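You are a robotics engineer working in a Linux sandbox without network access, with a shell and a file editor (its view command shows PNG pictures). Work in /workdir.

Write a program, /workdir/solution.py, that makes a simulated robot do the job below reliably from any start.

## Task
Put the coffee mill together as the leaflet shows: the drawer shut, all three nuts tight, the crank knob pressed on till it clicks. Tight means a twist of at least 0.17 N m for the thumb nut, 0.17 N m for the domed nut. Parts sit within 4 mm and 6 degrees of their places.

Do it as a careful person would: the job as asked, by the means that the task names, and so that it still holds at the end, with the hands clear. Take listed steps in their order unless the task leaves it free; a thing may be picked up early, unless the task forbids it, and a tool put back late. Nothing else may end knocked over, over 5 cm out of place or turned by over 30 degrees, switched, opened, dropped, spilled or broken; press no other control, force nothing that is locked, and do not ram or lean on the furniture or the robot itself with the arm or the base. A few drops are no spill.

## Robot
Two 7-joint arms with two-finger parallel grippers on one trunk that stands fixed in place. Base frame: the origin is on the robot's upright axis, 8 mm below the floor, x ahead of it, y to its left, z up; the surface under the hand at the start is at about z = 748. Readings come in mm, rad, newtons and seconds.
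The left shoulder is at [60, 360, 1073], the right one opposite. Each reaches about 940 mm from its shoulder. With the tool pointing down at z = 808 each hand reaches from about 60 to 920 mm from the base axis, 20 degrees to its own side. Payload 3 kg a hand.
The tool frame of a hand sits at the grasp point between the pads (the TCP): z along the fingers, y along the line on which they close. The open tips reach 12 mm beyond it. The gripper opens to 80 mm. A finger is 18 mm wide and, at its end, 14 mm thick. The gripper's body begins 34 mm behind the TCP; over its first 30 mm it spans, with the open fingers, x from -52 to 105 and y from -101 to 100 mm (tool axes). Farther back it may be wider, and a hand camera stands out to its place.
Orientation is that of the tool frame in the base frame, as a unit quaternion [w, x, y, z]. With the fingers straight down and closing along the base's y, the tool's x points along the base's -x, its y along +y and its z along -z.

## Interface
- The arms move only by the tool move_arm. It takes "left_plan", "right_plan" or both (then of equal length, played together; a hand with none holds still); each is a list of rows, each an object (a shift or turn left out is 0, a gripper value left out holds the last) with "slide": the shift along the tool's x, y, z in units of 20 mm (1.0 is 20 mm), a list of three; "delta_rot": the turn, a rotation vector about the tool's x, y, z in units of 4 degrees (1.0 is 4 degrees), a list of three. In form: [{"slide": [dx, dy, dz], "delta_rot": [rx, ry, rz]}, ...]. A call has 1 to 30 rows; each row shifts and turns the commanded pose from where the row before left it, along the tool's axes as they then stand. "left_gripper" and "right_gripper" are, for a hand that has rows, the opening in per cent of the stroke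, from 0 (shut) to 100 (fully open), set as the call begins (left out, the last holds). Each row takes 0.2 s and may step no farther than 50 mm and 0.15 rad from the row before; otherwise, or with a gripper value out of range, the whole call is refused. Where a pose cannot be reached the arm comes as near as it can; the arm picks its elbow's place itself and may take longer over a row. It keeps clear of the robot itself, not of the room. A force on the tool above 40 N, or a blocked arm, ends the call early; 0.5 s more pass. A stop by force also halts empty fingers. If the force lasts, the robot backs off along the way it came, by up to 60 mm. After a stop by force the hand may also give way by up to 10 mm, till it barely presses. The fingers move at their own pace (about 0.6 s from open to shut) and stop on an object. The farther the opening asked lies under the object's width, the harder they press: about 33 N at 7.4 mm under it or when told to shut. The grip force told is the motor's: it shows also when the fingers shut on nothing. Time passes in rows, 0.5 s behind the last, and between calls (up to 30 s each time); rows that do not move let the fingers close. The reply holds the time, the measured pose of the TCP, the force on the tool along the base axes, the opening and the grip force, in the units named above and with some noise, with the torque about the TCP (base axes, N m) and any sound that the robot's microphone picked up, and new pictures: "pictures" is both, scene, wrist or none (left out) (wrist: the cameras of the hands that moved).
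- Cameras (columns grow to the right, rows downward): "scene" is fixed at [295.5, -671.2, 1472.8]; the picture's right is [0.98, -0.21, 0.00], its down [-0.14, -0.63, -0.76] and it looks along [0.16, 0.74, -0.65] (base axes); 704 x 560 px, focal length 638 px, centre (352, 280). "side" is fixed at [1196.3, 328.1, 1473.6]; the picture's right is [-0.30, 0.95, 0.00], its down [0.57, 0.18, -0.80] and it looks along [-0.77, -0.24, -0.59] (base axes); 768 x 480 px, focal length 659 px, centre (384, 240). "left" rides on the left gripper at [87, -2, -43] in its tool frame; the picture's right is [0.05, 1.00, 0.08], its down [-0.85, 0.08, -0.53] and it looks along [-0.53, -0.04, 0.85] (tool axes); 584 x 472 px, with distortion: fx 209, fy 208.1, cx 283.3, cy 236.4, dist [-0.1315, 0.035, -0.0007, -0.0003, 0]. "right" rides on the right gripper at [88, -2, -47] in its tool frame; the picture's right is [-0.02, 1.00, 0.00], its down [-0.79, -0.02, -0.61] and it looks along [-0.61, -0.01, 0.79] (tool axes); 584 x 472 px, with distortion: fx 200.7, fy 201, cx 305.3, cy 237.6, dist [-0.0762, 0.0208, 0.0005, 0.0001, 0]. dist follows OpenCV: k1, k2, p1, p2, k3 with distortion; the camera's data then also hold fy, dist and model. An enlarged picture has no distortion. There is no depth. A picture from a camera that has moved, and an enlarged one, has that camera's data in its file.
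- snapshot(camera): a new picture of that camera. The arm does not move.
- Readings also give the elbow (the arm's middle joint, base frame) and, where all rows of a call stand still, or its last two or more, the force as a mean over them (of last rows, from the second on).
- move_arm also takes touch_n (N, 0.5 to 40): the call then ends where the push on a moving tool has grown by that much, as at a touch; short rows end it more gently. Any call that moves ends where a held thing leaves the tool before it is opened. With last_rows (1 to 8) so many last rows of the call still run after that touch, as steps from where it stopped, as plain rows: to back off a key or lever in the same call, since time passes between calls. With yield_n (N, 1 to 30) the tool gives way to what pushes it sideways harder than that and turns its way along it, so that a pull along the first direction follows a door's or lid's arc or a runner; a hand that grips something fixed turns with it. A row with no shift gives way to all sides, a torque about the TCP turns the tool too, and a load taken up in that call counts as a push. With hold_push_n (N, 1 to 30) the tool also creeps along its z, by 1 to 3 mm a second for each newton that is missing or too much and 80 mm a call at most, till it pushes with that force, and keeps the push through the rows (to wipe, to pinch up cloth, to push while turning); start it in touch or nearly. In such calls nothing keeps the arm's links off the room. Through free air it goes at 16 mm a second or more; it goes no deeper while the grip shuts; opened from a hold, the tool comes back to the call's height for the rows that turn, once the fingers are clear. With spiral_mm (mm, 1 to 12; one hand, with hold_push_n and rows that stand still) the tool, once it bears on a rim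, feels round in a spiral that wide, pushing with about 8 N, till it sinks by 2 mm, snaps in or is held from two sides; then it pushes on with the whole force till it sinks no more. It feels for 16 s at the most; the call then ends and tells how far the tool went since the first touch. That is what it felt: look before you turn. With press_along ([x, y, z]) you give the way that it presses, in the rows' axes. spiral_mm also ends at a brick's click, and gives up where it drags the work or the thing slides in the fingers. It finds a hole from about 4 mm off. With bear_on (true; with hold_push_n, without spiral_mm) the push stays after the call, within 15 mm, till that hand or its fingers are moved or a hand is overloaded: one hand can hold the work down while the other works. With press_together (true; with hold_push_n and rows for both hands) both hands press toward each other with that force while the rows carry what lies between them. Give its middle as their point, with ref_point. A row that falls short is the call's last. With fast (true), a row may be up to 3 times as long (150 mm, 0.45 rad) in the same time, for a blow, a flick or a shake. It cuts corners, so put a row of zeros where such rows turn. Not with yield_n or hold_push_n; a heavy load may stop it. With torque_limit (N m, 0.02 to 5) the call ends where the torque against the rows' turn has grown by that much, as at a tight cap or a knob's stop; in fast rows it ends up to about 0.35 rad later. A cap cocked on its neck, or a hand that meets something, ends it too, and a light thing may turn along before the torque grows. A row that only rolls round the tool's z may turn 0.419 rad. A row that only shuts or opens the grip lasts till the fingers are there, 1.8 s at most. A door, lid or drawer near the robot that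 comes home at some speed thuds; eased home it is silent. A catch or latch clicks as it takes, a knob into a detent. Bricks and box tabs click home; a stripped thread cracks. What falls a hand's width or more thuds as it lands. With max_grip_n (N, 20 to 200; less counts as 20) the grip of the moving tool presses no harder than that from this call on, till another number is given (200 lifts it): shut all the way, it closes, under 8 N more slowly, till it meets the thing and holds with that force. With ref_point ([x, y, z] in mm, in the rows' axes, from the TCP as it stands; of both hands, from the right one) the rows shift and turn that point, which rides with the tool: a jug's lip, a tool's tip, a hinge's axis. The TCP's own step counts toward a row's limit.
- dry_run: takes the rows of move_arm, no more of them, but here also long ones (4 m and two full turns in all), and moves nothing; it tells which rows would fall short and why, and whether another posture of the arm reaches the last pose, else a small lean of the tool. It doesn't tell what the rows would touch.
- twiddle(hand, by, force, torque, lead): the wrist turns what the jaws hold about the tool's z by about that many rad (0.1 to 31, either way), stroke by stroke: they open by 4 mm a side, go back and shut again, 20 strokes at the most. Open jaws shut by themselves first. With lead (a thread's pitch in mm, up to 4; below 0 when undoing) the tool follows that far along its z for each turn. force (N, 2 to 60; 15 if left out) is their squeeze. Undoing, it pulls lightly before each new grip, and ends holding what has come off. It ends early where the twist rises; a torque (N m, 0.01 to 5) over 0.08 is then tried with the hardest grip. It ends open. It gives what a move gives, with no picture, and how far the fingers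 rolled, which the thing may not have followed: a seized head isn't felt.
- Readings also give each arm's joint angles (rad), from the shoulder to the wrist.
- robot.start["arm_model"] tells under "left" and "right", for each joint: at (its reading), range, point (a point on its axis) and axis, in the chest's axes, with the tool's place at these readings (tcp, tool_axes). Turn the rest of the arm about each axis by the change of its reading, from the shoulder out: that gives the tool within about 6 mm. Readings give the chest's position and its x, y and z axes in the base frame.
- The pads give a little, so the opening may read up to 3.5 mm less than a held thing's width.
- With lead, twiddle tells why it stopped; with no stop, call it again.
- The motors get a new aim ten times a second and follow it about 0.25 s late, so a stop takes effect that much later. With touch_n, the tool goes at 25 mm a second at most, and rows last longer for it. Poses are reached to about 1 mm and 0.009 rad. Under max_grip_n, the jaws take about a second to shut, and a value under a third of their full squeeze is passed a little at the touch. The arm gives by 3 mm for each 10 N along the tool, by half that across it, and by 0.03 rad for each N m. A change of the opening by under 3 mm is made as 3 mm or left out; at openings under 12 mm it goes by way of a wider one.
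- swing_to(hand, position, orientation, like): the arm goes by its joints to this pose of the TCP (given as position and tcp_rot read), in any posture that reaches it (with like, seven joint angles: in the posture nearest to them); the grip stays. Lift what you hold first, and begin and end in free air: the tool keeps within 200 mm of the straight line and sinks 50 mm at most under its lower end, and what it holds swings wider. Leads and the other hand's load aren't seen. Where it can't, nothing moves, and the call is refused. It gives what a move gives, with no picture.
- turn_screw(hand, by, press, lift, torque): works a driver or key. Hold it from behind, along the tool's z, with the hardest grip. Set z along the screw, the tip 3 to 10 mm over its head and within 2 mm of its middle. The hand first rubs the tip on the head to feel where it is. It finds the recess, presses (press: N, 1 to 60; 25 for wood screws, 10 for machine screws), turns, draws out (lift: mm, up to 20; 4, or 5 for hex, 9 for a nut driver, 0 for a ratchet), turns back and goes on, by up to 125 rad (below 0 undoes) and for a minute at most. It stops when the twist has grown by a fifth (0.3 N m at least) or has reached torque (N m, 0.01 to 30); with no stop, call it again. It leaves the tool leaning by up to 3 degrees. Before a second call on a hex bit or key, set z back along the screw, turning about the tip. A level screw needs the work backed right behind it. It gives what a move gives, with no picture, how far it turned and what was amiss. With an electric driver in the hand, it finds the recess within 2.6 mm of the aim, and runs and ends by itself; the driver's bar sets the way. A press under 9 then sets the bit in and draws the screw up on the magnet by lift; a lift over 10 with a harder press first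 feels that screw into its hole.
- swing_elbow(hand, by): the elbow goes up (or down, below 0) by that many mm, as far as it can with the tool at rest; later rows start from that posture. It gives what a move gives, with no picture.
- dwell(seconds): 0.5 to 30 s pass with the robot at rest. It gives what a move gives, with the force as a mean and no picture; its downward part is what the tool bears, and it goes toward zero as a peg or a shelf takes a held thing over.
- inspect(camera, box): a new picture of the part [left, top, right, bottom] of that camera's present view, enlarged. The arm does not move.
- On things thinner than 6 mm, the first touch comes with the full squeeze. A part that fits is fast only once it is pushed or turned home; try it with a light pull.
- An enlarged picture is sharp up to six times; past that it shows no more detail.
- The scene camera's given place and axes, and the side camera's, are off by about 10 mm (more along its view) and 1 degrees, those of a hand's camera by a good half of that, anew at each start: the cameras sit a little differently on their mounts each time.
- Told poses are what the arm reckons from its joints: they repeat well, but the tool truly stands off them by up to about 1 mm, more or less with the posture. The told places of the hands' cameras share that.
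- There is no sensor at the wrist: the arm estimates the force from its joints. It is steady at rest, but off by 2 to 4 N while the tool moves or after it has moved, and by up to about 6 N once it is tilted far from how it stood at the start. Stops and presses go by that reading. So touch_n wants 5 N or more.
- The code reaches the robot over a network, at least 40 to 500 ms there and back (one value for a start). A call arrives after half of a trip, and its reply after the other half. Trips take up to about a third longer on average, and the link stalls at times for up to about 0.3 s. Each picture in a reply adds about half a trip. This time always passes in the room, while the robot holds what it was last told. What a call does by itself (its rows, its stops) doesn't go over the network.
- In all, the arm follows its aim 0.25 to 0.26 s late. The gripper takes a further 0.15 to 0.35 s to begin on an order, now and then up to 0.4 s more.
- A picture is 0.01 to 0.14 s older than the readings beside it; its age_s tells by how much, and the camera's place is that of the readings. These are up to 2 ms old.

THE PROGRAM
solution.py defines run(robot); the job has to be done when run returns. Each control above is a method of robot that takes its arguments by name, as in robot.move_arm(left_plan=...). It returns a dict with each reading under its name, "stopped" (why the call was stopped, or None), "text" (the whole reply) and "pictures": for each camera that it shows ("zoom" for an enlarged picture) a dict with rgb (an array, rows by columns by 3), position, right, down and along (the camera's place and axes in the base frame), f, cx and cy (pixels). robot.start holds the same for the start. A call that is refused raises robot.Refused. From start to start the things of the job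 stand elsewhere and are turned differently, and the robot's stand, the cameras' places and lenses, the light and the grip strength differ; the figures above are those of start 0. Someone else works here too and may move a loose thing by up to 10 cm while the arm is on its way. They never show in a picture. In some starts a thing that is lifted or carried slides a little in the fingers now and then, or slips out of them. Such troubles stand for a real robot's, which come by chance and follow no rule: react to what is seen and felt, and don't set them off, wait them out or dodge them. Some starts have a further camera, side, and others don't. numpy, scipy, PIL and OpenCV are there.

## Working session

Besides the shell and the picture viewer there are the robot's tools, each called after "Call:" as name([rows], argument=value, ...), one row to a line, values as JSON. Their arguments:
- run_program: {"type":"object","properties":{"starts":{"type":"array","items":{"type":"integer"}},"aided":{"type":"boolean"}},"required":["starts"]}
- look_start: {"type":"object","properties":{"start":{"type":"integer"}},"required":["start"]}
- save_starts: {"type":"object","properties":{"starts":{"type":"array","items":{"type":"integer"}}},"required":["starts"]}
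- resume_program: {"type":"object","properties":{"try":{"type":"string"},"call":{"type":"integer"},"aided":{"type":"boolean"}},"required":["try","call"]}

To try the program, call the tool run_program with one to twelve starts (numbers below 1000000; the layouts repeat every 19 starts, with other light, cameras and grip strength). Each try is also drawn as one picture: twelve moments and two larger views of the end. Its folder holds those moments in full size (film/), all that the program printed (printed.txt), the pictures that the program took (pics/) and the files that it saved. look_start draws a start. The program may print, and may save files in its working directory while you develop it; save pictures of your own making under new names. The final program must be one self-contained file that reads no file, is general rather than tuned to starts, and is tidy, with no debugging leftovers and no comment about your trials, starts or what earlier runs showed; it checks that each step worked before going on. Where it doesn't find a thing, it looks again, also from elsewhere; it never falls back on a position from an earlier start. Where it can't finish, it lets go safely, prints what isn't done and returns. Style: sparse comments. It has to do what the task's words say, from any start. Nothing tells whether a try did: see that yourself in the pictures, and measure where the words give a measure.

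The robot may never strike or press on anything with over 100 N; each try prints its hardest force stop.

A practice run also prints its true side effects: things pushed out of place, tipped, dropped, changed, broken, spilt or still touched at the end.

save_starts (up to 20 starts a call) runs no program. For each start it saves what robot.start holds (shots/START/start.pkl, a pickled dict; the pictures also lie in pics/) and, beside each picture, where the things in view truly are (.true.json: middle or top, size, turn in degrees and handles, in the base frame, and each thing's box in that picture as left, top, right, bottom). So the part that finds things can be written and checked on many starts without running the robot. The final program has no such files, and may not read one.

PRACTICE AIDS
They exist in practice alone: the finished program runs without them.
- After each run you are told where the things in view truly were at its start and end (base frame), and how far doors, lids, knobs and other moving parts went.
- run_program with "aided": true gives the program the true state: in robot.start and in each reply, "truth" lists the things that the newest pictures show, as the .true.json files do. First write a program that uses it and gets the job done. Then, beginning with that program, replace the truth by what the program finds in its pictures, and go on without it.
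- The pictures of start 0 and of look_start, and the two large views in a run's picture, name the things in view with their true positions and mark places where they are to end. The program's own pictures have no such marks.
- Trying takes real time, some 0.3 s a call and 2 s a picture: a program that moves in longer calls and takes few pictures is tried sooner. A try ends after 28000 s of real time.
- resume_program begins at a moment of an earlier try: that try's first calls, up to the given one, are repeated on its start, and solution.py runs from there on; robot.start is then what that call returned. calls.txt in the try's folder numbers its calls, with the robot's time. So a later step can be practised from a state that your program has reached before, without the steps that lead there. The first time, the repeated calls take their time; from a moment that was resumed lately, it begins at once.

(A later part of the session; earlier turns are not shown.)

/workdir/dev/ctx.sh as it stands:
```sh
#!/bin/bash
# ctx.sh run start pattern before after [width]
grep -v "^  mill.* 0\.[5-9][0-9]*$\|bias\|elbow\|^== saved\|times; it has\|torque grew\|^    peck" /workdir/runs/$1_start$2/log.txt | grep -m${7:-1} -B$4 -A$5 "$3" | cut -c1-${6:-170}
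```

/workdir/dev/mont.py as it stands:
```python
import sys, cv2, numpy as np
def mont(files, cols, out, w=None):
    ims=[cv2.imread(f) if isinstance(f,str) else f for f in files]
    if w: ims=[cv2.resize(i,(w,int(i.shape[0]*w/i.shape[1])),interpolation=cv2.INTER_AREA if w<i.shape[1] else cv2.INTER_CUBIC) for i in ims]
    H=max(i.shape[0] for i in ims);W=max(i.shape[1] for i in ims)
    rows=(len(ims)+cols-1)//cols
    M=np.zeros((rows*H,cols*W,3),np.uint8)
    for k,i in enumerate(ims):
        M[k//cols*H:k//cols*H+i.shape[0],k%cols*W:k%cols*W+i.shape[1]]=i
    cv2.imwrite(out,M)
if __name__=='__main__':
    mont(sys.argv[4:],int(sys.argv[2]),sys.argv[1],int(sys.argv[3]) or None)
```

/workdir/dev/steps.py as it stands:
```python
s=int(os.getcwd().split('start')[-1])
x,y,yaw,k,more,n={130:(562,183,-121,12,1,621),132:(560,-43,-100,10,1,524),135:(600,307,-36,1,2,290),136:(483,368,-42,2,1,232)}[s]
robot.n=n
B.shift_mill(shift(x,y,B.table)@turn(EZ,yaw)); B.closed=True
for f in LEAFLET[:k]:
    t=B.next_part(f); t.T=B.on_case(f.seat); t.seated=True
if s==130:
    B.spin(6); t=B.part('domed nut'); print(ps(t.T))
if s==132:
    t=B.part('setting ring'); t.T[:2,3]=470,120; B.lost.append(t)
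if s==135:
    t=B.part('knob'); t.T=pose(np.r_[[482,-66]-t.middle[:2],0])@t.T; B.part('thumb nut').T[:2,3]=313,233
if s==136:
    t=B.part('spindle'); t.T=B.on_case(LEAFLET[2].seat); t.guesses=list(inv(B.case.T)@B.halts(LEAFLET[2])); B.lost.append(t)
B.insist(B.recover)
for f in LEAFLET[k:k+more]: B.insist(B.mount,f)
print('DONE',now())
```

```bash
cd /workdir && cat src/f_hands.py
```

```text
# ---------------------------------------------------------------- taking and putting down

def pair(picks, places):
    """The cheapest way to take a thing and put it down with one arm and grip."""
    ways = [(a, b) for b in places for a in picks if a.arm is b.arm and a.grip is b.grip]
    return min(ways, key=lambda way: way[0].cost + way[1].cost, default=None)


def cheapest(holds, count=None):
    return sorted(holds, key=lambda hold: hold.cost)[:count]


def short_of(fitting, way):
    """The part's pose on the case when it has that far still to go."""
    return pose(way * (-EY if fitting.kind == 'drawer' else EZ)) @ fitting.seat


class Handler(Survey):
    def in_sight(self, arm, thing):
        return hidden(thing.cloud()[::3], (arm.T @ arm.camera)[:3, 3], self.solids(thing.middle, thing)).mean() < 0.6

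    def take(self, thing, hold, lift=25.0):
        arm, G = hold.arm, hold.grip.G
        if arm.load is thing:
            return
        print('take', thing.kind, arm.side, round(hold.cost, 1), 'lean', round(angle(-(hold.T @ G)[:3, 2], EZ)), 'open', round(hold.opening - hold.grip.width), now())  #DEV
        thing.T, views = hold.T, []
        over = max(thing.cloud()[:, 2].max() - (thing.T @ G)[2, 3] + TIP + 6, 14)
        self.travel(arm, shift(z=60) @ drawn_back(thing.T @ G, over), hold.opening)
        for margin in (14, 6):
            if self.in_sight(arm, thing):
                views.append(arm.look(thing.corners(margin)))
                if not self.recognise(thing, views[-1:], 0.05 * len(views) + (0.2 if thing.guesses else thing.leeway)):
                    raise Trouble(f'the {thing.kind} is not where it was', thing)
                if not thing.near(hold.T):
                    raise Trouble(f'the {thing.kind} lies otherwise than it seemed to')
                thing.T = self.refit(thing, views, [1, 1, 0.5 * (len(views) - 1), 0, 0, 1], 1.2)[0]
            arm.move(drawn_back(thing.T @ G, over), 12)
        floor = min(thing.cloud()[:, 2].min(), self.table + 1) + 1.3
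        T = shift(z=max(floor - box_floors(hand_boxes(hold.opening), thing.T @ G).min(), 0)) @ thing.T @ G
        course = between(arm.aim, drawn_back(T, 4), 3) + between(drawn_back(T, 4), T, 1)
        if not arm.follow(course, touch_n=12) and arm.miss(T)[0] > 2:
            arm.bumps.append(T)
            raise Trouble(f'the fingers met something by the {thing.kind}', thing)
        arm.home_in(T, tries=2)
        arm.fingers(0)
        print('  width', arm.width, round(hold.grip.width, 1), arm.squeeze, 'z', round(thing.cloud()[:, 2].min() - self.table, 1))  #DEV
        if abs(arm.width - hold.grip.width) > 2.5 or arm.width < 0.5:
            raise Trouble(f'the fingers missed the {thing.kind}', thing)
        arm.load, arm.grip, arm.hold, arm.bias = thing, hold.grip, inv(arm.T) @ thing.T, np.eye(4)
        self.patience = 0.0
        if np.ptp(thing.mesh.V, axis=0).max() < 45:
            self.gauge_hold(arm)
        arm.move(shift(z=lift) @ arm.aim, 6)
        if thing.kind == 'drawer' and box_gap(thing.mesh.box(), thing.T, self.case.cloud()) < 10:
            arm.move(pose(20 * unit((thing.middle - self.case.middle) * [1, 1, 0])) @ arm.aim, 6)

    def fit_load(self, arm, view, slip=np.eye(4)):
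        rolls, sway = ((0, -4, 4), 2.0) if arm.load.kind == 'hopper' else ((0,), 0.3)
        starts = [arm.T @ slip @ turn(EX, roll) @ arm.hold @ inv(arm.bias) for roll in rolls]
        return best_fit(self.refit(arm.load, [view], (0.8, 0.5, 0.6, sway, 3, 2), 3, T, arm.T) for T in starts)

    def gauge_hold(self, arm):
        """Finds what one view of a small load is off by, while the table still bears it."""
        thing = arm.load
        view = arm.look(thing.corners(6))
        thing.T = self.refit(thing, [view], [1, 1, 0, 0, 0, 2], 2)[0]
        arm.hold = inv(arm.T) @ thing.T
        arm.bias = inv(self.fit_load(arm, view)[0]) @ thing.T
        print('  bias', ps(arm.bias))  #DEV

    def check_hold(self, arm):
        """Finds how the load sits in the fingers."""
        thing = arm.load
        thing.T = arm.T @ arm.hold
        view = arm.look(thing.corners(6))
        T, quality = self.fit_load(arm, view)
        if quality < SURE_FIT:
            within_pads = np.clip(TIP - 2 - apply(arm.hold, thing.mesh.V)[:, 2].min(), 5, 25)
            slips = [shift(z=z) @ turn(EY, pitch) for z in np.arange(0, within_pads, 4) for pitch in (-24, -10, -4, 0, 4, 10, 24)]
            T, quality = clearly_better(best_fit(self.fit_load(arm, view, slip) for slip in slips), (T, quality))
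        print('  inhand', ps(inv(thing.T) @ T @ arm.bias), round(quality, 2), arm.width, 'vs grip', ps(inv(arm.T) @ T @ arm.bias @ arm.grip.G))  #DEV
        if quality < MILL_FIT or not arm.holds_load():
            raise Trouble(f'the {thing.kind} has slipped', thing)
        thing.T = T @ arm.bias
        arm.hold = inv(arm.T) @ thing.T
        if angle(arm.hold[:3, 2], inv(arm.grip.G)[:3, 2]) > 9:
            arm.grip = Grip(inv(arm.hold), arm.grip.width, 0.0, False)
            raise Trouble(f'the {thing.kind} has turned in the fingers')

    def let_go(self, arm, opening):
        arm.load.T, arm.load = arm.T @ arm.hold, None
        arm.fingers(opening)
        arm.aim = arm.T
        arm.move(drawn_back(arm.T, 35), 8)

    def set_down(self, hold):
        arm, thing = hold.arm, hold.arm.load
        T = hold.T @ inv(arm.hold)
        arm.touch(shift(z=4) @ T, step=4) or arm.touch(shift(z=-2.5) @ T)
        height = arm.T[2, 3] - T[2, 3]
        print('  set down', ps(inv(hold.T) @ arm.T @ arm.hold))  #DEV
        if height > 5 and thing is not self.case:
            raise Trouble(f'something lies where the {thing.kind} was to go')
        self.let_go(arm, hold.opening)
        thing.T, thing.guesses = hold.T, []

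    def carry(self, thing, pick, place):
        print('carry', thing.kind, 'to', ps(place.T))  #DEV
        arm = place.arm
        self.take(thing, pick)
        self.travel(arm, shift(z=32) @ place.T @ inv(arm.hold))
        if thing in self.lost:
            arm.touch(shift(z=-4) @ place.T @ inv(arm.hold), step=2)
            self.let_go(arm, place.opening)
            return
        self.check_hold(arm)
        arm.move(shift(z=18) @ place.T @ inv(arm.hold))
        self.set_down(place)
        if all(abs(angle(place.T[:3, 2], EZ) - angle(lie[:3, 2], EZ)) > 2 for lie in self.lies(thing)[0]):
            self.find_again(thing)

    def claimed(self, site, points, margin):
        """Which points are in the way of the case as it goes to the site, and which in the drawer's way there."""
        def within(T, a, y0, y1):
            x, y, _ = apply(inv(T), points).T / self.scale
            return (np.abs(x) < a + margin) & (y > y0 - margin) & (y < y1 + margin)

        swept = np.zeros(len(points), bool)
        if not self.case.near(site):
            for T in between(self.case.T, site, 30, 0.3):
                swept |= within(T, 74, -66, 66)
        return swept, within(site, 47, -200, 0) | within(site, 118, -310, -70) & (points[:, 2] > self.table + 62)

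    def pushers(self, site, cloud, margin=10):
        """The arms that can push the drawer shut."""
        tools = [shift(z=z) @ site @ self.sized(short_of(LEAFLET[0], way) @ AT_DRAWER_KNOB)
                 for way, z in ((66 + margin, 38), (60 + margin, 0), (-margin / 2, 0))]
        arms = [arm for arm in self.arms if all(arm.strain(T) < np.inf and self.reaches(arm, T)
                                                and min(box_gap(*box, cloud) for box in arm.bulk(T, 0)) > margin for T in tools)]
        return sorted(arms, key=lambda arm: arm.strain(tools[1]) + arm.miss(tools[0])[0] / 300)

    def grown(self, site, count=None):
        """Points on the mill as it will stand at the site with so many of its parts, and on all that stays."""
        parts = [apply(site @ self.sized(f.seat), self.meshes[f.kind].cloud()) for f in LEAFLET[:count]]
        gone = [t for t in self.loose() if t.kind != 'spindle' or len(parts) >= 2]
        return np.vstack([apply(site, self.case.mesh.cloud()), *parts, self.cloud(*self.mill(), *gone)])

    def picks(self, thing):
        held = [Hold(0.0, arm, arm.grip, thing.T, 0.0) for arm in self.arms if arm.load is thing]
        return held or cheapest(self.holds(thing, thing.T))

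    def places(self, thing, fitting, site, cloud=None):
        """The holds from which the thing can be fitted."""
        exact = [grip for grip in self.grips[thing.kind] if grip.exact]
        goal, entry = (site @ self.sized(short_of(fitting, way)) for way in (fitting.release, fitting.depth + 10))
        for hold in self.holds(thing, goal, exact, cloud=cloud):
            if self.reaches(hold.arm, entry @ inv(goal) @ hold.T @ hold.grip.G):
                yield hold

    def in_the_way(self, thing, points, margin):
        swept, before = self.claimed(self.site, points, margin)
        return swept if thing.kind == 'drawer' or self.closed else swept | before

    def spots(self, thing, cloud, *teams):
        """Free places on the table that an arm of each team reaches, the handiest first."""
        grid = np.mgrid[WORKSPACE[0]:WORKSPACE[1]:12, WORKSPACE[2]:WORKSPACE[3]:12].reshape(2, -1).T.astype(float)
        size = np.ptp(thing.mesh.V, axis=0)[:2].min() / 2 + thing.size / 20
        free = cKDTree(cloud[:, :2]).query(grid)[0] - size
        tall = cKDTree(cloud[cloud[:, 2] > self.table + 55, :2]).query(grid)[0]
        cost = 80 / np.clip(free, 1, 60) + 300 / np.clip(tall, 1, 130) + norm(grid - thing.middle[:2], axis=1) / 300
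        for arms in teams:
            cost += np.min([((norm(grid - arm.shoulder[:2], axis=1) - 550) / 190) ** 8 for arm in arms], 0)
        for p in thing.barred:
            cost += np.maximum(230 - norm(grid - p[:2], axis=1), 0) / 10
        usable = (free > 8) & ~self.in_the_way(thing, np.c_[grid, 0 * free], size + 20)
        found = []
        for p in grid[usable][np.argsort(cost[usable])]:
            if cv2.pointPolygonTest(self.ground, p, True) > 30 + 40 * thing.tipped() and all(norm(p - other) > 45 for other in found):
                found.append(p)
        return found[:16]

    def overturn(self, thing, picks):
        """A way to turn a tipped thing as far toward upright as a hand can, for it to fall on from there."""
        cloud = self.cloud(thing)
        spots = {arm: self.spots(thing, cloud, [arm])[:3] for arm in self.arms}
        ways = [(max(slant(pick.grip) - lean, 0), pick) for pick in picks for lean in (15, 25, 35, 45, 50)]
        if thing.kind == 'drawer':
            ways = [(max(tilt, 90 * (tilt > 35)), pick) for tilt, pick in ways]  # by way of standing on its end
        for tilt, pick in sorted(ways, key=lambda way: way[0] + way[1].cost):
            lie = self.resting(thing, turn(unit(np.cross(EZ, pick.grip.G[:3, 2])), tilt))
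            lies = [shift(*spot) @ turn(EZ, yaw) @ lie for spot in spots[pick.arm] for yaw in range(0, 360, 45)]
            places = cheapest(hold for T in lies if box_gap(thing.mesh.box(), T, cloud) > 6
                              for hold in self.holds(thing, T, [pick.grip], [pick.arm], cloud))
            if places:
                return pick, places[0]
        raise Trouble(f'found no way to turn the {thing.kind} over')

    def push(self, thing, way, level, course):
        """Pushes the thing with the shut fingertips, from that level on; tells whether a hand could get at it.

        course: the tips' way from where they meet the thing, as (ahead, up).
        """
        points, cloud = thing.cloud(), self.cloud(thing)
        cloud, points = cloud[norm(cloud - thing.middle, axis=1) < 420], points[points[:, 2] > self.table + level - 3]
        first = points.mean(0) + way * ((points - points.mean(0)) @ way).min()
        axes = shift(*first[:2], self.table + level) @ turn(EZ, np.degrees(np.arctan2(way[1], way[0])))
        options = []
        for lean, yaw in np.mgrid[-42:43:21, 0:360:90].reshape(2, -1).T:
            tool = shift(-14 if yaw % 180 else -9, -lean / 7) @ turn(EX, lean) @ turn(EZ, yaw) @ DOWN @ shift(z=-TIP)
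            tools = [axes @ shift(ahead, 0, up) @ tool for ahead, up in [(-6, 30), (-6, 0), (0, 0), *course]]
            options += [(max(map(arm.strain, tools)), arm, tools) for arm in self.arms]
        for strain, arm, tools in sorted(options, key=lambda option: option[0]):
            if (strain < np.inf and all(self.room(arm, T, 0, cloud) > 2 for T in tools)
                    and all(self.comes_down(arm, T, 0, cloud) for T in tools[1:])):
                print('push', thing.kind, arm.side, ps(thing.T), way, course, now())  #DEV
                self.travel(arm, tools[0], 0)
                arm.follow([T for A, B in zip(tools, tools[1:]) for T in between(A, B, 4)], touch_n=10)
                arm.move(shift(z=40) @ arm.aim, 8)
                thing.T = pose(way * course[-1][0]) @ thing.T
                self.find_again(thing)
                return True
        return False

    def topple(self, thing):
        """Pushes over a thing that stands on an edge."""
        height = thing.cloud()[:, 2].max() - self.table
        way = unit((0.1 * thing.T[:3, 1] - thing.T[:3, 2]) * [1, 1, 0])
        return self.push(thing, way, height - 7, [(0.5 * height, 0.1 * height), (min(1.5 * height, 55), 0.1 * height)])

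    def shove(self, thing):
        """Pushes a thing that the fingers can't get round toward where it has more room."""
        points, tree, moves = thing.cloud()[::5, :2], cKDTree(self.cloud(thing)[:, :2]), []
        for way in circle(1, 0, 24):
            ends = []
            for ahead in range(15, 136, 15):
                gap, T = tree.query(points + ahead * way[:2])[0].mean(), pose(ahead * way) @ thing.T
                if (gap < min(tree.query(points)[0].mean() - 1.5, thing.size / 2)
                        or cv2.pointPolygonTest(self.ground, (thing.middle + ahead * way)[:2], True) < -20):
                    break
                ease = sum(1 for _ in islice(self.holds(thing, T), 4))
                ends.append((ahead / 10 - min(gap, 50) / 2 - 15 * ease, way, ahead))
            moves += sorted(ends, key=lambda end: end[0])[:1]
        level = np.clip(thing.middle[2] - self.table - 4, 2, 8)
        return any(self.push(thing, way, level, [(ahead / 2, 0), (ahead, 0)]) for _, way, ahead in sorted(moves, key=lambda m: m[0]))

    def detour(self, thing, picks, places):
        """A way to put the thing where it can be taken with a grip that suits its place."""
        if thing.tipped() or thing.kind not in ('knob', 'spindle') and all(slant(h.grip) > 50 for h in picks):
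            return self.overturn(thing, picks)
        later = np.vstack([self.cloud(thing, *self.mill()), self.grown(self.site)])
        cloud = np.vstack([later, self.case.cloud()])
        lying = thing.kind in ('knob', 'spindle') and all(slant(h.grip) > 38 for h in picks)
        places = [h for h in places if not lying or slant(h.grip) > 38]
        lie, yaws = self.lies(thing)[0][lying], range(0, 360 if lying else 360 // len(thing.turns()), 30)
        picks, places = ([h for arm in self.arms for h in cheapest((h for h in holds if h.arm is arm), 4)]
                         for holds in (picks, places))
        for spot in self.spots(thing, cloud, {h.arm for h in picks}, {h.arm for h in places}) if picks and places else []:
            ways = []
            for T in (shift(*spot) @ turn(EZ, yaw) @ lie for yaw in yaws):
                points = apply(T, thing.mesh.cloud())
                if (box_gap(thing.mesh.box(), T, cloud) > 9 and not self.in_the_way(thing, points, 17).any()
                        and (thing.kind != 'spindle' or self.closed or self.pushers(self.site, points))):
                    then = pair([h for b in places for h in self.holds(thing, T, [b.grip], [b.arm], later)], places)
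                    first = then and pair(picks, [h for a in picks for h in self.holds(thing, T, [a.grip], [a.arm])])
                    ways += [first + then] if first else []
            if ways:
                return min(ways, key=lambda way: sum(h.cost for h in way))[:2]
        raise Trouble(f'found no way to take the {thing.kind}')

    def put_aside(self, thing, picks):
        fitting = next(f for f in LEAFLET if f.kind == thing.kind)
        places = self.places(thing, fitting, self.site, self.grown(self.site, LEAFLET.index(fitting)))
        self.carry(thing, *self.detour(thing, picks, list(places)))

    def unload(self, but=None):
        for arm in self.arms:
            if arm.load and arm.load is not but:
                self.put_aside(arm.load, self.picks(arm.load))

    def uncover(self, thing):
        """Clears away what lies on the thing or keeps the fingers from it; gives the ways to take it."""
        picks, tree = self.picks(thing), cKDTree(thing.cloud()[:, :2])
        others = [(tree.query(t.cloud()[:, :2])[0], t) for t in self.loose() if t is not thing]
        others.sort(key=lambda o: (o[1].kind == 'spindle', o[0].min()))
        wanted = cheapest(self.holds(thing, thing.T, cloud=self.cloud(*self.loose())), 1) if not picks else []
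        for gaps, other in others if not any(arm.load for arm in self.arms) else []:
            lies_on = (gaps < 2.5).mean() > 0.05 and other.middle[2] > thing.middle[2]
            bars = not picks and any(self.finger_room(h.arm, h.T @ h.grip.G, h.grip.width, other.cloud())[0] < 3 for h in wanted)
            holds = (lies_on or bars) and self.picks(other)
            if holds:
                other.barred += (thing.middle,)
                self.put_aside(other, holds)
                picks = self.picks(thing)
        return picks

    def get_at(self, thing):
        """Does what it takes for the fingers to get round the thing; gives the ways to take it."""
        self.unload(thing)
        for _ in range(4):
            if thing.tipped() and thing.kind in ('drawer', 'bridge', 'lid') and not self.picks(thing) and self.topple(thing):
                continue
            picks = self.uncover(thing)
            if picks:
                return picks
            if not self.shove(thing):
                break
        raise Trouble(f'found no way to get at the {thing.kind}', thing)

    def next_part(self, fitting):
        loads = [arm.load for arm in self.arms]
        return max((t for t in self.loose() if t.kind == fitting.kind), key=lambda t: (t in loads, t.middle[2] > self.table + 90))

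    def fetch(self, thing, fitting):
        """Takes the thing with a grip from which it can be fitted."""
        for _ in range(6):
            picks, places = self.get_at(thing), list(self.places(thing, fitting, self.case.T))
            way = pair(picks, places)
            if way:
                self.take(thing, way[0])
                return way[1]
            self.carry(thing, *self.detour(thing, picks, places))
        raise Trouble(f'found no way to take the {thing.kind}')
```

```bash
cd /workdir && cat src/g_site.py; dev/ctx.sh 061 143 "out of reach" 45 25 200
```

```text
# ---------------------------------------------------------------- making room

class Planner(Handler):
    def post(self, site, bearing, out=0.0):
        """The tool's pose where its shut fingers stand in the crank's way."""
        return pose(site[:3, 3]) @ turn(EZ, bearing) @ self.sized(shift(88 + out, 0, 184)) @ turn(EY, 45) @ DOWN @ turn(EZ, 180)

    def teams(self, site, crank_yaw):
        """Ways for one arm to turn the domed nut while the other stops the crank, as (cost, arm, the other's bearing)."""
        nut = apply(site, [0, 0, 200 * self.scale])
        for arm in self.arms:
            other = self.other(arm)
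            for aside in np.arange(-45, 31, 7.5):
                bearing = other.bearing(nut) + 180 + aside * other.sign
                tools = [(arm, tool_pose(nut + z * EZ, bearing + yaw)) for z, yaw in ((0, -45), (0, 45), (90, 0))]
                tools += [(other, self.post(site, bearing, out)) for out in (0, 70)]
                cost = sum(a.strain(T) for a, T in tools) / 3 + abs(aside + 25) / 20
                if cost < np.inf and abs(wrap(bearing - crank_yaw)) > 25 and all(a.posture(T) is not None for a, T in tools):
                    folded_wrist = max(abs(other.posture(self.post(site, bearing))[4]) - 1.4, 0)
                    yield cost + 4 * folded_wrist, arm, bearing

    def boxed_in(self, thing, site):
        """Whether the mill, at the site or a little nearer, will keep the hands from the thing when its turn comes."""
        count = max(k for k, f in enumerate(LEAFLET) if f.kind == thing.kind)
        nearer = pose(6 * unit((thing.middle - site[:3, 3]) * [1, 1, 0]) + 2 * EZ) @ site
        return not any(self.holds(thing, thing.T, cloud=self.grown(nearer, count)))

    def suits(self, site, staying):
        return (self.pushers(site, staying) and any(self.teams(site, yaw_of(site)))
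                and all(any(self.places(self.part(f.kind), f, site, self.grown(site, k))) for k, f in enumerate(LEAFLET))
                and (site is self.case.T or self.case_hold(site)))

    def case_hold(self, site):
        """The best hold in which the case can be slid to the site."""
        cloud = self.cloud(self.case, *(t for t in self.loose() if t.kind != 'spindle'))
        holds = []
        for hold in self.holds(self.case, self.case.T, cloud=cloud):
            tools = [T @ hold.grip.G for T in between(self.case.T, site, 30, 0.25)]
            cost = hold.cost + max(map(hold.arm.strain, tools))
            if cost < np.inf and all(self.room(hold.arm, T, hold.opening, cloud) > 14 and self.reaches(hold.arm, T) for T in tools):
                holds.append(hold._replace(cost=cost))
        return min(holds, key=lambda hold: hold.cost, default=None)

    def sites(self, strict):
        """Poses of the case in which the mill might be built, those with the least shifting about first."""
        things = [t for t in self.things if t not in self.mill()]
        clouds = [t.cloud()[::len(t.cloud()) // (600 if t.kind == 'leaflet' else 120) + 1] for t in things]
        points, owner = np.vstack(clouds), np.repeat(np.arange(len(things)), list(map(len, clouds)))
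        kinds = np.array([t.kind for t in things])
        stuck = [t for t in self.loose() if not any(self.holds(t, t.T, cloud=self.grown(self.case.T, 2 * (t.kind == 'spindle'))))
                 and any(self.holds(t, t.T, cloud=self.cloud(*self.mill(), *self.loose())))]
        movable = [t in self.loose() and t not in stuck for t in things]
        bother = np.where(movable, 1.0 + 8 * (kinds == 'spindle') + (kinds == 'drawer'), 100.0)
        shoulders = np.array([arm.shoulder[:2] for arm in self.arms])
        in_reach = np.array([norm(shoulders - t.middle[:2], axis=1) < 800 for t in things])
        direct = [hold for hold in self.picks(self.part('drawer')) if hold.grip.exact]
        entry, sites = self.sized(short_of(LEAFLET[0], 110)), []
        for x, y, yaw in np.mgrid[-160:161:20, -160:161:20, -165:166:15].reshape(3, -1).T:
            site = shift(x, y) @ self.case.T @ turn(EZ, yaw) if x or y or yaw else self.case.T
            spans = norm(shoulders - site[:2, 3], axis=1)
            swept, before = self.claimed(site, points, 13)
            moved = ~in_reach[:, spans < 750].any(1) & movable
            moved[owner[swept | before & (kinds[owner] != 'drawer')]] = True
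            moved[kinds == 'drawer'] |= all(hold.arm.strain(site @ entry @ hold.grip.G) == np.inf for hold in direct)
            cost = bother[moved].sum() + ((spans.min() - 540) / 170) ** 8
            cost += (site is not self.case.T) * (1.2 + np.hypot(x, y) / 150 + abs(yaw) / 150)
            if cost < 100 and (x == y == 0 or cv2.pointPolygonTest(self.ground, site[:2, 3], True) > 80):
                sites.append((cost, site, ~moved & (kinds != 'drawer')))
        given = []
        for cost, site, stays in sorted(sites, key=lambda s: s[0]):
            if (all(norm(apply(site - T, self.case.mesh.corners()), axis=1).max() > 35 for T in given)
                    and not any(self.boxed_in(t, site) for t in stuck if strict) and self.suits(site, points[stays[owner]])):
                print('site', round(cost, 1), ps(site), 'from', ps(self.case.T))  #DEV
                given.append(site)
                yield site

    def choose_site(self):
        tried = []
        for strict in (True, False):
            for site in islice(self.sites(strict), 6):
                tried.append((Rehearsal(self).steps_done(site), site))
                if tried[-1][0] == len(LEAFLET):
                    return site
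        if not tried:
            raise Trouble('found no room to build the mill in')
        return max(tried, key=lambda t: t[0])[1]

    def slide_case(self, site, hold):
        self.unload()
        self.take(self.case, hold, 9)
        start = self.case.T
        hold.arm.go([shift(z=9) @ T @ inv(hold.arm.hold) for T in between(start, site, 7, 0.06)])
        self.set_down(hold._replace(T=site))
        self.case.T = start
        self.shift_mill(site)
        self.find_again(self.case)
        if not self.case.near(site):
            raise Trouble('the case is not yet where it was to go')

    def move_in(self, site):
        """Puts aside what is in the way or could not be reached later, and slides the case to its site."""
        self.goal, hold = site, site is not self.case.T and self.case_hold(site)
        for thing in sorted(self.loose(), key=lambda t: -t.middle[2]):
            if self.in_the_way(thing, thing.cloud(), 11).any() or self.boxed_in(thing, site) and self.picks(thing):
                self.put_aside(thing, self.get_at(thing))
        if hold:
            self.slide_case(site, hold)
        self.goal, self.roomy = None, True

    def make_room(self):
        self.move_in(self.choose_site())

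    def clear_round(self):
        self.move_in(self.case.T)


class Rehearsal(Planner):
    """Goes through the job on a copy of the model, with the robot at rest."""

    def __init__(self, planner):
        vars(self).update(vars(planner))
        self.things, self.arms = list(map(copy, self.things)), list(map(copy, self.arms))
        self.case = self.part('case')
        for arm in self.arms:
            arm.load = None

    def take(self, thing, hold, lift=0.0):
        pass

    def carry(self, thing, pick, place):
        tipped, thing.T = thing.tipped(), place.T
        if tipped:
            self.topple(thing)

    def topple(self, thing):
        thing.T = shift(*thing.middle[:2]) @ self.lies(thing)[0][0]
        return True

    def shove(self, thing):
        return False

    def slide_case(self, site, hold):
        self.shift_mill(site)

    def steps_done(self, site):
        try:
            self.move_in(site)
            for fitting in LEAFLET[len(self.mill()) - 1:]:
                thing, self.closed = self.next_part(fitting), fitting.kind != 'drawer'
                self.fetch(thing, fitting)
                thing.T, thing.seated = self.on_case(fitting.seat), True
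        except Trouble as trouble:  #DEV
            print('  rehearsal:', trouble)  #DEV
        except Trouble:
            pass
        return len(self.mill()) - 1
   case? 0.48 0.31 [ 261.48 -160.28  748.33]
   case? 0.48 0.23 [ 259.32 -155.44  731.66]
   case? 0.51 0.42 [ 228.23 -173.34  713.2 ]
   case? 0.73 0.43 [602.2  307.21 746.25]
   case? 0.71 0.52 [621.52 315.82 727.3 ]
   case? 0.65 0.38 [605.85 307.06 743.92]
   case? 0.82 0.59 [619.6  306.14 729.97]
   case? 0.83 0.59 [619.82 306.06 729.77]
   case? 0.67 0.29 [609.6  315.27 737.23]
calib -2.431692032242003 [ 1.45  0.85 -3.89 -0.02 -0.26  0.04 -0.06 -0.09  0.03  0.    0.  ] [ 0.13 -3.13 -6.19  0.73  0.35 -0.42  0.06  0.09 -0.03  0.    0.  ] [0.62 0.62 0.64 0.58 0.71 0.7  0.69 0.7
calib -2.4373119640945204 [ 1.55 -3.17  0.82 -0.1  -0.44  0.35  0.3  -0.43  0.   -0.56 -0.02] [ 1.08 -6.47 -1.06  0.77  0.14 -0.17 -0.3   0.43  0.    0.3   0.04] [0.62 0.62 0.64 0.57 0.71 0.7  0.7  0.
leaflet 0.5 [940.9  267.08 873.08]
 find drawer [([390.0, 181.0], 0.63), ([480.0, 204.0], 0.47), ([399.0, 169.0], 0.34)]
 find hopper [([423.0, 572.0], 0.67)]
 find bridge [([649.0, 41.0], 0.69)]
 find rest [([621.0, 40.0], 0.52)]
 find crank [([728.0, -43.0], 0.61)]
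 find lid [([545.0, -78.0], 0.69), ([737.0, 99.0], 0.57)]
 find lid [([737.0, 99.0], 0.57), ([545.0, -78.0], 0.33)]
 find ring [([732.0, 355.0], 0.64), ([421.0, 41.0], 0.29)]
 find holder [([595.0, 478.0], 0.62)]
 find spindle [([691.0, 600.0], 0.62)]
 find setting ring [([803.0, -58.0], 0.5), ([622.0, 142.0], 0.29)]
  see setting ring [801.92 -56.91 739.09] yaw -8.4 tilt 0.0 0.57 0.0
 find knob [([403.0, 55.0], 0.69), ([427.0, 40.0], 0.41), ([426.0, 28.0], 0.38)]
 find sleeve [([678.0, 183.0], 0.54)]
 find domed nut [([705.0, -128.0], 0.53), ([598.0, -141.0], 0.43), ([617.0, 143.0], 0.41)]
  see domed nut [ 703.27 -127.34  738.95] yaw 1.7 tilt 0.0 0.66 -0.36
 find thumb nut [([617.0, 143.0], 0.65), ([598.0, -141.0], 0.62), ([739.0, 57.0], 0.34)]
 find thumb nut [([598.0, -141.0], 0.62), ([614.0, 142.0], 0.36), ([739.0, 57.0], 0.34)]
front 1.68 [ -63.28 -195.22  290.27]
site 3.0 [610.82 307.05 739.  ] yaw -96.3 tilt 0.0 from [610.82 307.05 739.  ] yaw -96.3 tilt 0.0
take drawer right 4.2 lean 20 open 14 t=120 n=75
   > 151.8 left left hand out of reach, approached as far as the arm can: row 1
  see drawer [390.   181.79 739.01] yaw -75.7 tilt 0.0 0.58 0.0
  see drawer [395.87 181.74 739.01] yaw -72.0 tilt 0.0 0.2 0.0
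the drawer is not where it was; trying again
!! TROUBLE t=159 n=81 fit_part>mount>put_on>fetch>take 
 find drawer [([422.0, 119.0], 0.7), ([421.0, 119.0], 0.65), ([517.0, 140.0], 0.56)]
  see drawer [421.32 118.94 783.76] yaw 102.6 tilt 176.8 0.56 0.0
site 5.0 [610.82 307.05 739.  ] yaw -96.3 tilt 0.0 from [610.82 307.05 739.  ] yaw -96.3 tilt 0.0
carry drawer to [480.   158.34 837.64] yaw 180.0 tilt 90.0
take drawer left 5.9 lean 37 open 14 t=177 n=95
  see drawer [421.63 118.72 783.75] yaw 102.6 tilt 176.8 0.61 0.0
  see drawer [421.47 118.66 783.74] yaw 102.6 tilt 176.8 0.53 0.0
  width 16.8 18.1 43.6 z -0.2
   > 232.4 left left hand out of reach, approached as far as the arm can: row 21 (row 21: joint 3, 6 at its end (1 is at the shoulder); short by 3.0 mm and 0.052 rad)
the left arm stopped: out of reach; trying again
!! TROUBLE t=232 n=107 fit_part>mount>put_on>fetch>carry>travel>fly>go 
   > 237.6 left left hand out of reach, approached as far as the arm can: row 6 (row 6: joint 3, 6 at its end (1 is at the shoulder); short by 6.0 mm and 0.0 rad)
   > 238.7 left left hand out of reach, approached as far as the arm can: row 2 (row 2: joint 3, 6 at its end (1 is at the shoulder); short by 15.0 mm and 0.017 rad)
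it found no way there; nothing moved; trying again
!! TROUBLE t=239 n=112 recover>free_hands>swing>g>call>_answer BUG Refused('it found no way there; nothing moved') line 54
   > 241.2 left left hand out of reach, approached as far as the arm can: row 4 (row 4: joint 3, 6 at its end (1 is at the shoulder); short by 4.0 mm and 0.0 rad)
   > 242.2 left left hand out of reach, approached as far as the arm can: row 2 (row 2: joint 3, 6 at its end (1 is at the shoulder); short by 5.0 mm and 0.0 rad)
   > 243.1 left left hand out of reach, approached as far as the arm can: row 1 (row 1: joint 3, 6 at its end (1 is at the shoulder); short by 11.0 mm and 0.0 rad)
it found no way there; nothing moved; trying again
!! TROUBLE t=243 n=117 recover>free_hands>swing>g>call>_answer BUG Refused('it found no way there; nothing moved') line 54
   > 246.0 left left hand out of reach, approached as far as the arm can: row 6 (row 6: joint 3, 6 at its end (1 is at the shoulder); short by 4.0 mm and 0.0 rad)
```

```bash
cd /workdir && ls runs/061_start143 runs/061_start143/film && sed -n 70,125p runs/061_start143/calls.txt | cut -c1-260; cat dev/off.py; cat dev/trace.py; cat dev/exp2.py
```

```text
runs/061_start143:
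calls.txt
film
film.png
log.txt
pics
printed.txt
solution.py
state_107.pkl
state_112.pkl
state_117.pkl
state_122.pkl
state_125.pkl
state_128.pkl
state_131.pkl
state_134.pkl
state_137.pkl
state_75.pkl
state_81.pkl

runs/061_start143/film:
00_0s.png
01_11s.png
02_26s.png
03_42s.png
04_56s.png
05_67s.png
06_113s.png
07_150s.png
08_168s.png
09_208s.png
10_236s.png
11_259s.png
70 104.2 s inspect
71 112.7 s move_arm
72 112.8 s inspect
73 118.3 s move_arm
74 120.5 s move_arm
75 120.7 s inspect
76 150.2 s move_arm
77 151.8 s swing_elbow
78 156.9 s move_arm
79 157.1 s inspect
80 159.1 s move_arm
81 159.3 s inspect
82 160.5 s move_arm
83 161.5 s move_arm
84 163.9 s move_arm
85 166.8 s move_arm
86 168.0 s move_arm
87 171.9 s move_arm
88 172.0 s inspect
89 172.2 s inspect
90 172.4 s inspect
91 172.6 s inspect
92 172.7 s inspect
93 172.9 s inspect
94 177.3 s move_arm
95 177.4 s inspect
96 208.4 s move_arm
97 214.9 s move_arm
98 215.0 s inspect
99 217.0 s move_arm
100 217.1 s inspect
101 218.3 s move_arm
102 222.2 s move_arm
103 223.2 s move_arm
104 224.2 s move_arm
105 225.6 s move_arm
106 227.4 s move_arm
107 232.4 s move_arm
108 233.4 s move_arm
109 235.8 s move_arm
110 237.6 s move_arm
111 238.7 s move_arm
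112 239.8 s move_arm
113 241.2 s move_arm
114 242.2 s move_arm
115 243.1 s move_arm
116 244.2 s move_arm
117 246.0 s move_arm
118 247.0 s move_arm
119 249.0 s move_arm
120 250.1 s move_arm
121 250.9 s move_arm
122 252.1 s move_arm
123 252.9 s move_arm
124 254.0 s move_arm
125 254.8 s move_arm
import glob,pickle,sys
for f in sorted(glob.glob('/workdir/src/*.py'))+['/workdir/dev/trace.py','/workdir/dev/exp2.py']: exec(compile(open(f).read(),f,'exec'))
TR['draw']=False
sys.path.insert(0,'/workdir/dev')
from mont import mont
class Fake:
    Refused=KeyError
    def __init__(s,n): s.start=pickle.load(open(f'/workdir/shots/{n}/start.pkl','rb'))
import json
def pic(f):
    d=json.load(open(f.rsplit('.',1)[0]+'.json')); d['rgb']=cv2.imread(f.rsplit('.',1)[0]+'.png')[...,::-1].copy(); return d
M0=pickle.load(open('/workdir/dev/case0.pkl','rb'))[2]
def shapefit(build,par,T,views,reaches,free=None,pprior=(1,1,.01,.01,.01,1),sprior=1.5,vprior=.1,others=()):
    names=[n for n in par if free is None or n in free]; ns=len(names); nv=len(views)
    x=np.zeros(6+ns+3*nv); prior=np.r_[pprior,[sprior]*ns,[vprior]*3*nv]; T0=[v.T for v in views]
    def state(x):
        p=dict(par)
        for n,d in zip(names,x[6:]): p[n]=par[n]+d
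        for i,v in enumerate(views): v.T=pose(x[6+ns+3*i:9+ns+3*i])@T0[i]
        return p,nudge(T,x[:6])
    for reach in reaches:
        p,Tn=state(x); ms=[Match(build(**p),Tn,v,[*others,*v.blockers],reach) for v in views]
        def place(x):
            p,Tn=state(x); V=build(**p).V
            return [a.across(a.view.project(apply(Tn,V[a.source[0][:,0]]*(1-a.source[1])+V[a.source[0][:,1]]*a.source[1]))) for a in ms]
        x=settle(ms,place,x,prior,[reach/2,reach/3.5])
    q=[round(float(a.pull(b,1.2)[1].mean()),2) for a,b in zip(ms,place(x))]
    p,Tn=state(x); print({k:round(float(v),2) for k,v in p.items()},ps(Tn),q)
    return p,Tn
def show(views,solids,cols=3,w=520,others=()): mont([np.ascontiguousarray(draw(v,solids,others)[::-1,::-1]) for v in views],cols,'/workdir/v/a.png',w)
def survey(s):
    d=sorted(glob.glob(f'/workdir/runs/*_start{s}/survey.pkl'))[-1]; LOG,TRU,start=pickle.load(open(d,'rb'))
    fs=sorted(glob.glob(d.replace('survey.pkl','pics/*zoom.png'))); assert len(fs)==len(LOG)
    class R: pass
    r=R(); r.start=start
    T={(t['name'],tuple(t['centre'])):t for l in TRU.values() for t in l}
    return r,[(*l,pic(f)) for l,f in zip(LOG,fs)],list(T.values())
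ALL=[*range(19),25]

KIND={'mill case':'case','grounds drawer':'drawer','burr ring':'ring','burr spindle':'spindle','bean hopper':'hopper','bridge bar':'bridge','half lid':'lid','spacer sleeve':'sleeve','crank arm':'crank','crank knob':'knob','parts rest':'rest','spindle holder':'holder'}
def truths(s,TRU):
    import layouts
    out=[]
    for t in TRU+sum((layouts.things(k) for k in (s,s%19,s%19+19)),[]):
        k='leaflet' if 'leaf' in t['name'] else KIND.get(t['name'],t['name'])
        if not any(o['kind']==k and norm(np.subtract(o['centre'],t['centre'])[:2])<12 for o in out): out.append({**t,'kind':k})
    return out
def staged(s,cls=None,cal=True):
    r,L,TRU=survey(s); B=(cls or Survey)(r); AR={a.side:a for a in B.arms}
    if cal:
        T,sc,E=pickle.load(open(f'/workdir/dev/cal_{s}.pkl','rb')); B.set_scale(sc); B.case=Thing('case',B.meshes['case'],T); B.things=[B.case]; B.table=T[2,3]
        for a,e in zip(B.arms,E): a.drift,a.offset,a.mount=e
    V=[(l[0],AR[l[1]],AR[l[1]].view(l[4],l[2],l[3])) for l in L]; S=[v for v in V if v[0]=='scan']
    return B,V,[(S[k][1],[v[2] for v in S[k:k+6]]) for k in range(0,len(S),6)],truths(s,TRU)
def world(s,cls):
    r=Fake(s); B=cls(r)
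    T,sc,E=pickle.load(open(f'/workdir/dev/cal_{s}.pkl','rb')); B.set_scale(sc); B.table=T[2,3]
    B.things=[Thing(k,B.meshes[k] if m is None else Mesh(*m),T) for k,m,T in pickle.load(open(f'/workdir/dev/world_{s}.pkl','rb'))]; B.case=B.things[0]
    return B
def topview(B,title='',k=.36,extra=()):
    im=np.full((int(780*k),int(1250*k),3),255,np.uint8); px=lambda P:np.c_[(730-P[:,1])*k,(1000-P[:,0])*k].astype(np.int32)
    for a in B.arms:
        for r in (400,700): cv2.circle(im,tuple(px(a.shoulder[None])[0].tolist()),int(r*k),(230,230,230))
    for t in B.things:
        cv2.polylines(im,[cv2.convexHull(px(apply(t.T,t.mesh.V)))],True,(0,0,0)); cv2.putText(im,t.kind[:2],tuple((px(t.middle[None])[0]+[-7,3]).tolist()),0,.35,(255,0,0))
    cv2.polylines(im,[px(apply(B.case.T,oblong(-48,48,-195,-66,0)))],True,(0,0,255))
    for P,c in extra: cv2.polylines(im,[px(P)],True,c)
    cv2.putText(im,title,(5,16),0,.5,(0,0,200),1); cv2.rectangle(im,(0,0),im.shape[1::-1],0)
    return im
def state(path,cls=None):
    s=int(path.split('start')[1].split('/')[0]); r=Fake(s%19); B,tag=load(cls or Job,Counted(r),'/workdir/runs/'+path+'.pkl'); B.dir='/workdir/runs/'+path.split('/')[0]
    calls=[int(l.split()[0]) for l in open(B.dir+'/calls.txt') if 'inspect' in l]; B.pics=dict(zip(calls,sorted(glob.glob(B.dir+'/pics/*zoom.png'),key=lambda f:int(os.path.basename(f).split('_')[0]))))
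    return B
def viewat(B,n,side,width):
    a=B.arms[side=='right']; p=pic(B.pics[n]); return a.view(p,camera_pose(p)@inv(a.bracket),width)
def runpics(name):
    D='/workdir/runs/'+name
    calls=[int(l.split()[0]) for l in open(D+'/calls.txt') if 'inspect' in l]; fs=sorted(glob.glob(D+'/pics/*zoom.png'),key=lambda f:int(os.path.basename(f).split('_')[0]))
    print(len(calls),len(fs)); return dict(zip(calls,fs))
def seeing(pics,p,lo=0,hi=1e9):
    out=[]
    for n,f in pics.items():
        if lo<=n<=hi:
            d=json.load(open(f[:-4]+'.json')); X=apply(inv(camera_pose(d)),p); u=X[:2]/X[2]*d['f']+[d['cx'],d['cy']]
            if X[2]>0 and 0<u[0]<2*d['cx'] and 0<u[1]<2*d['cy']: out.append((n,round(d['f']/X[2],1),u.round().astype(int)))
    return out
def crops(pics,S,r=45,cols=6,w=250):
    ims=[]
    for n,k,u in S:
        im=cv2.imread(pics[n]); h=int(r*k); im=cv2.getRectSubPix(im,(2*h,2*h),(float(u[0]),float(u[1]))); im=cv2.resize(im,(w,w),interpolation=cv2.INTER_CUBIC)[::-1,::-1].copy(); cv2.putText(im,f'{n} {k}',(4,16),0,.5,(0,0,255),1); ims.append(im)
    mont(ims,cols,'/workdir/v/a.png',w)


import pickle, os, time
TR = dict(n=0, truth={}, pics=[], draw=True)
np.set_printoptions(precision=2, suppress=True, linewidth=200)
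def draw(view, solids, others=(), gam=0.6, cols=((255, 0, 0), (0, 200, 0), (255, 0, 255), (0, 0, 255)), im=None):
    if im is None: im = np.ascontiguousarray((255 * (view.rgb[..., ::-1] / 255.) ** gam).astype(np.uint8))
    for i, (m, T) in enumerate(solids):
        P, _ = outline(m, T, view, list(others) + view.blockers, spacing=4, most=2000)
        for u in view.project(apply(T, P)): cv2.circle(im, tuple((u * 16).round().astype(int)), 9, cols[i % len(cols)], -1, cv2.LINE_AA, 4)
    return im
def trace_fit(mesh, T0, T, views, others, q):
    if not TR['draw']: return
    os.makedirs('fit', exist_ok=True)
    for v in views[-1:]:
        im = np.ascontiguousarray(draw(v, [(mesh, T)], others)[::-1, ::-1]); TR['n'] += 1
        cv2.putText(im, f"{TR['n']} q{q:.2f} {T[:3,3]-T0[:3,3]} {np.degrees(rotvec(T[:3,:3]@T0[:3,:3].T))}", (4, 16), 0, .5, (0, 0, 255), 1, cv2.LINE_AA)
        cv2.imwrite(f"fit/{getattr(TR.get('robot'),'n',0):04d}_{TR['n']%100:02d}.jpg", im)
def now(): return f"t={TR.get('t',0):.0f} n={getattr(TR.get('robot'),'n',0)}"
def trace_reply(arm, r):
    TR['t'] = r['t']
    extra = [l for l in r['text'].split('\n') if l and not l.startswith(('left_', 'right_', 'chest', 't:', 'truth', 'stops so far', 'left joints allow', 'right joints allow')) and 'changed by as much as was asked' not in l]
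    if extra: print('   >', r['t'], arm.side, ' | '.join(extra)[:400])
def trace_picture(arm, r):
    for t in r.get('truth') or []: TR['truth'].setdefault(t['name'], []).append(t)
    TR['last'] = r.get('truth')
def ps(T): return f"{T[:3,3]} yaw {yaw_of(T):.1f} tilt {angle(T[:3,2],EZ):.1f}"

import traceback, json, io
class Counted:
    def __init__(s,r,n=0): s.r=r; s.n=n; s.start=r.start; s.Refused=r.Refused; TR['robot']=s
    def __getattr__(s,k):
        f=getattr(s.r,k)
        def g(**a):
            s.n+=1; return f(**a)
        return g
def save(B,tag=''):
    ix=lambda t: None if t is None else B.things.index(t)
    if isinstance(tag,tuple): tag=(tag[0],ix(tag[1]))
    pickle.dump(dict(things=[(t.kind,None if t.kind in B.meshes else (t.mesh.V,t.mesh.F),t.T,t.seated) for t in B.things],table=B.table,scale=B.scale,ground=B.ground,roomy=B.roomy,
      at=[(a.told,a.q,a.elbow,a.width) for a in B.arms],arms=[dict(drift=a.drift,offset=a.offset,mount=a.mount,hold=a.hold,bias=a.bias,lens=a.lens,bracket=a.bracket,load=ix(a.load),grip=a.load and next((k for k,g in enumerate(B.grips[a.load.kind]) if g is a.grip),tuple(a.grip))) for a in B.arms],
      middle=B.middle,model=B.robot.start['arm_model'],n=B.robot.n,tag=tag),open(f'state_{B.robot.n}.pkl','wb'))
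    print('== saved',B.robot.n,tag,now())
def load(cls,robot,path):
    S=pickle.load(open(path,'rb')); robot.start['arm_model']=S['model']; robot.n=S['n']
    robot.start['pictures']={k:a['lens'] for k,a in zip(('left','right'),S['arms'])}
    B=cls(robot); B.table=S['table']; B.set_scale(S['scale']); B.ground=S['ground']; B.roomy=S.get('roomy',True); B.middle=S['middle']
    for k,m,T,se in S['things']:
        t=Thing(k,B.meshes[k] if m is None else Mesh(*m),T); t.seated=se; B.things.append(t)
    B.case=B.part('case'); B.closed=B.part('drawer').seated and S['tag']!=(14,B.things.index(B.part('drawer')))
    for a,d in zip(B.arms,S['arms']):
        a.__dict__.update(d); a.aim=a.T
        if a.load is not None: a.load=B.things[a.load]; a.grip=Grip(*a.grip) if isinstance(a.grip,tuple) else B.grips[a.load.kind][a.grip]
    return B,S['tag']
NAME={'case':'mill case','drawer':'grounds drawer','ring':'burr ring','spindle':'burr spindle','hopper':'bean hopper','bridge':'bridge bar','lid':'half lid','sleeve':'spacer sleeve','crank':'crank arm','knob':'crank knob'}
def true(k,B=None,thing=None):
    L=[t for t in TR.get('last') or [] if t['name']==NAME.get(k,k)]
    if not L: return ''
    if thing is None: return f"T:{k[:3]} yaw {L[0]['yaw']:.0f}"
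    t=min(L,key=lambda t:norm(t['centre']-thing.middle)); return f"T: d{t['centre']-thing.middle} yaw {wrap(t['yaw']-yaw_of(B.case.T)):.0f} tilt {t['tilt']}"
def on_trouble(B,e):
    tb=traceback.extract_tb(e.__traceback__); print('!! TROUBLE',now(),'>'.join(f.name for f in tb[1:]),'' if isinstance(e,Trouble) else f'BUG {e!r} line {tb[-1].lineno}')
    TR['troubles']=TR.get('troubles',0)+1
    if B.ground is not None: save(B,(14-len(B.mill())+1,None))
    if TR['troubles']>=TR.get('most',6): raise SystemError('too many troubles')
def run(robot):
    global print
    import builtins; LOG=open('log.txt','w'); print=lambda *a: builtins.print(*a,file=LOG,flush=True)
    robot=Counted(robot); C={}; exec(CONFIG,C); TR['most']=C.get('MOST',6); TR['draw']=C.get('DRAW',True)
    try:
        if robot.start['t']>0: B,tag=load(Job,robot,'/workdir/runs/'+C['RES']+'.pkl')
        else:
            B=Job(robot); TR['draw']=False; B.insist(B.survey); tag='survey'; save(B,tag); TR['draw']=C.get('DRAW',True)
        if tag=='survey' and C.get('EXEC'): tag=(14,None)
        if tag=='survey': B.insist(B.make_room); tag=(14,None); save(B,tag)
        undone=LEAFLET[14-tag[0]:C.get('UPTO',14)]
        if tag[1] is not None:
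            real=B.mount
            def once(f): B.mount=real; return B.things[tag[1]]
            B.mount=once
        if C.get('EXEC'): exec(open('/workdir/dev/steps.py').read(),{**globals(),**locals()})
        else: B.assemble(undone); B.withdraw(); print('DONE',now())
    except (Exception) as e: print('FAILED',now(),traceback.format_exc()[-900:])
```

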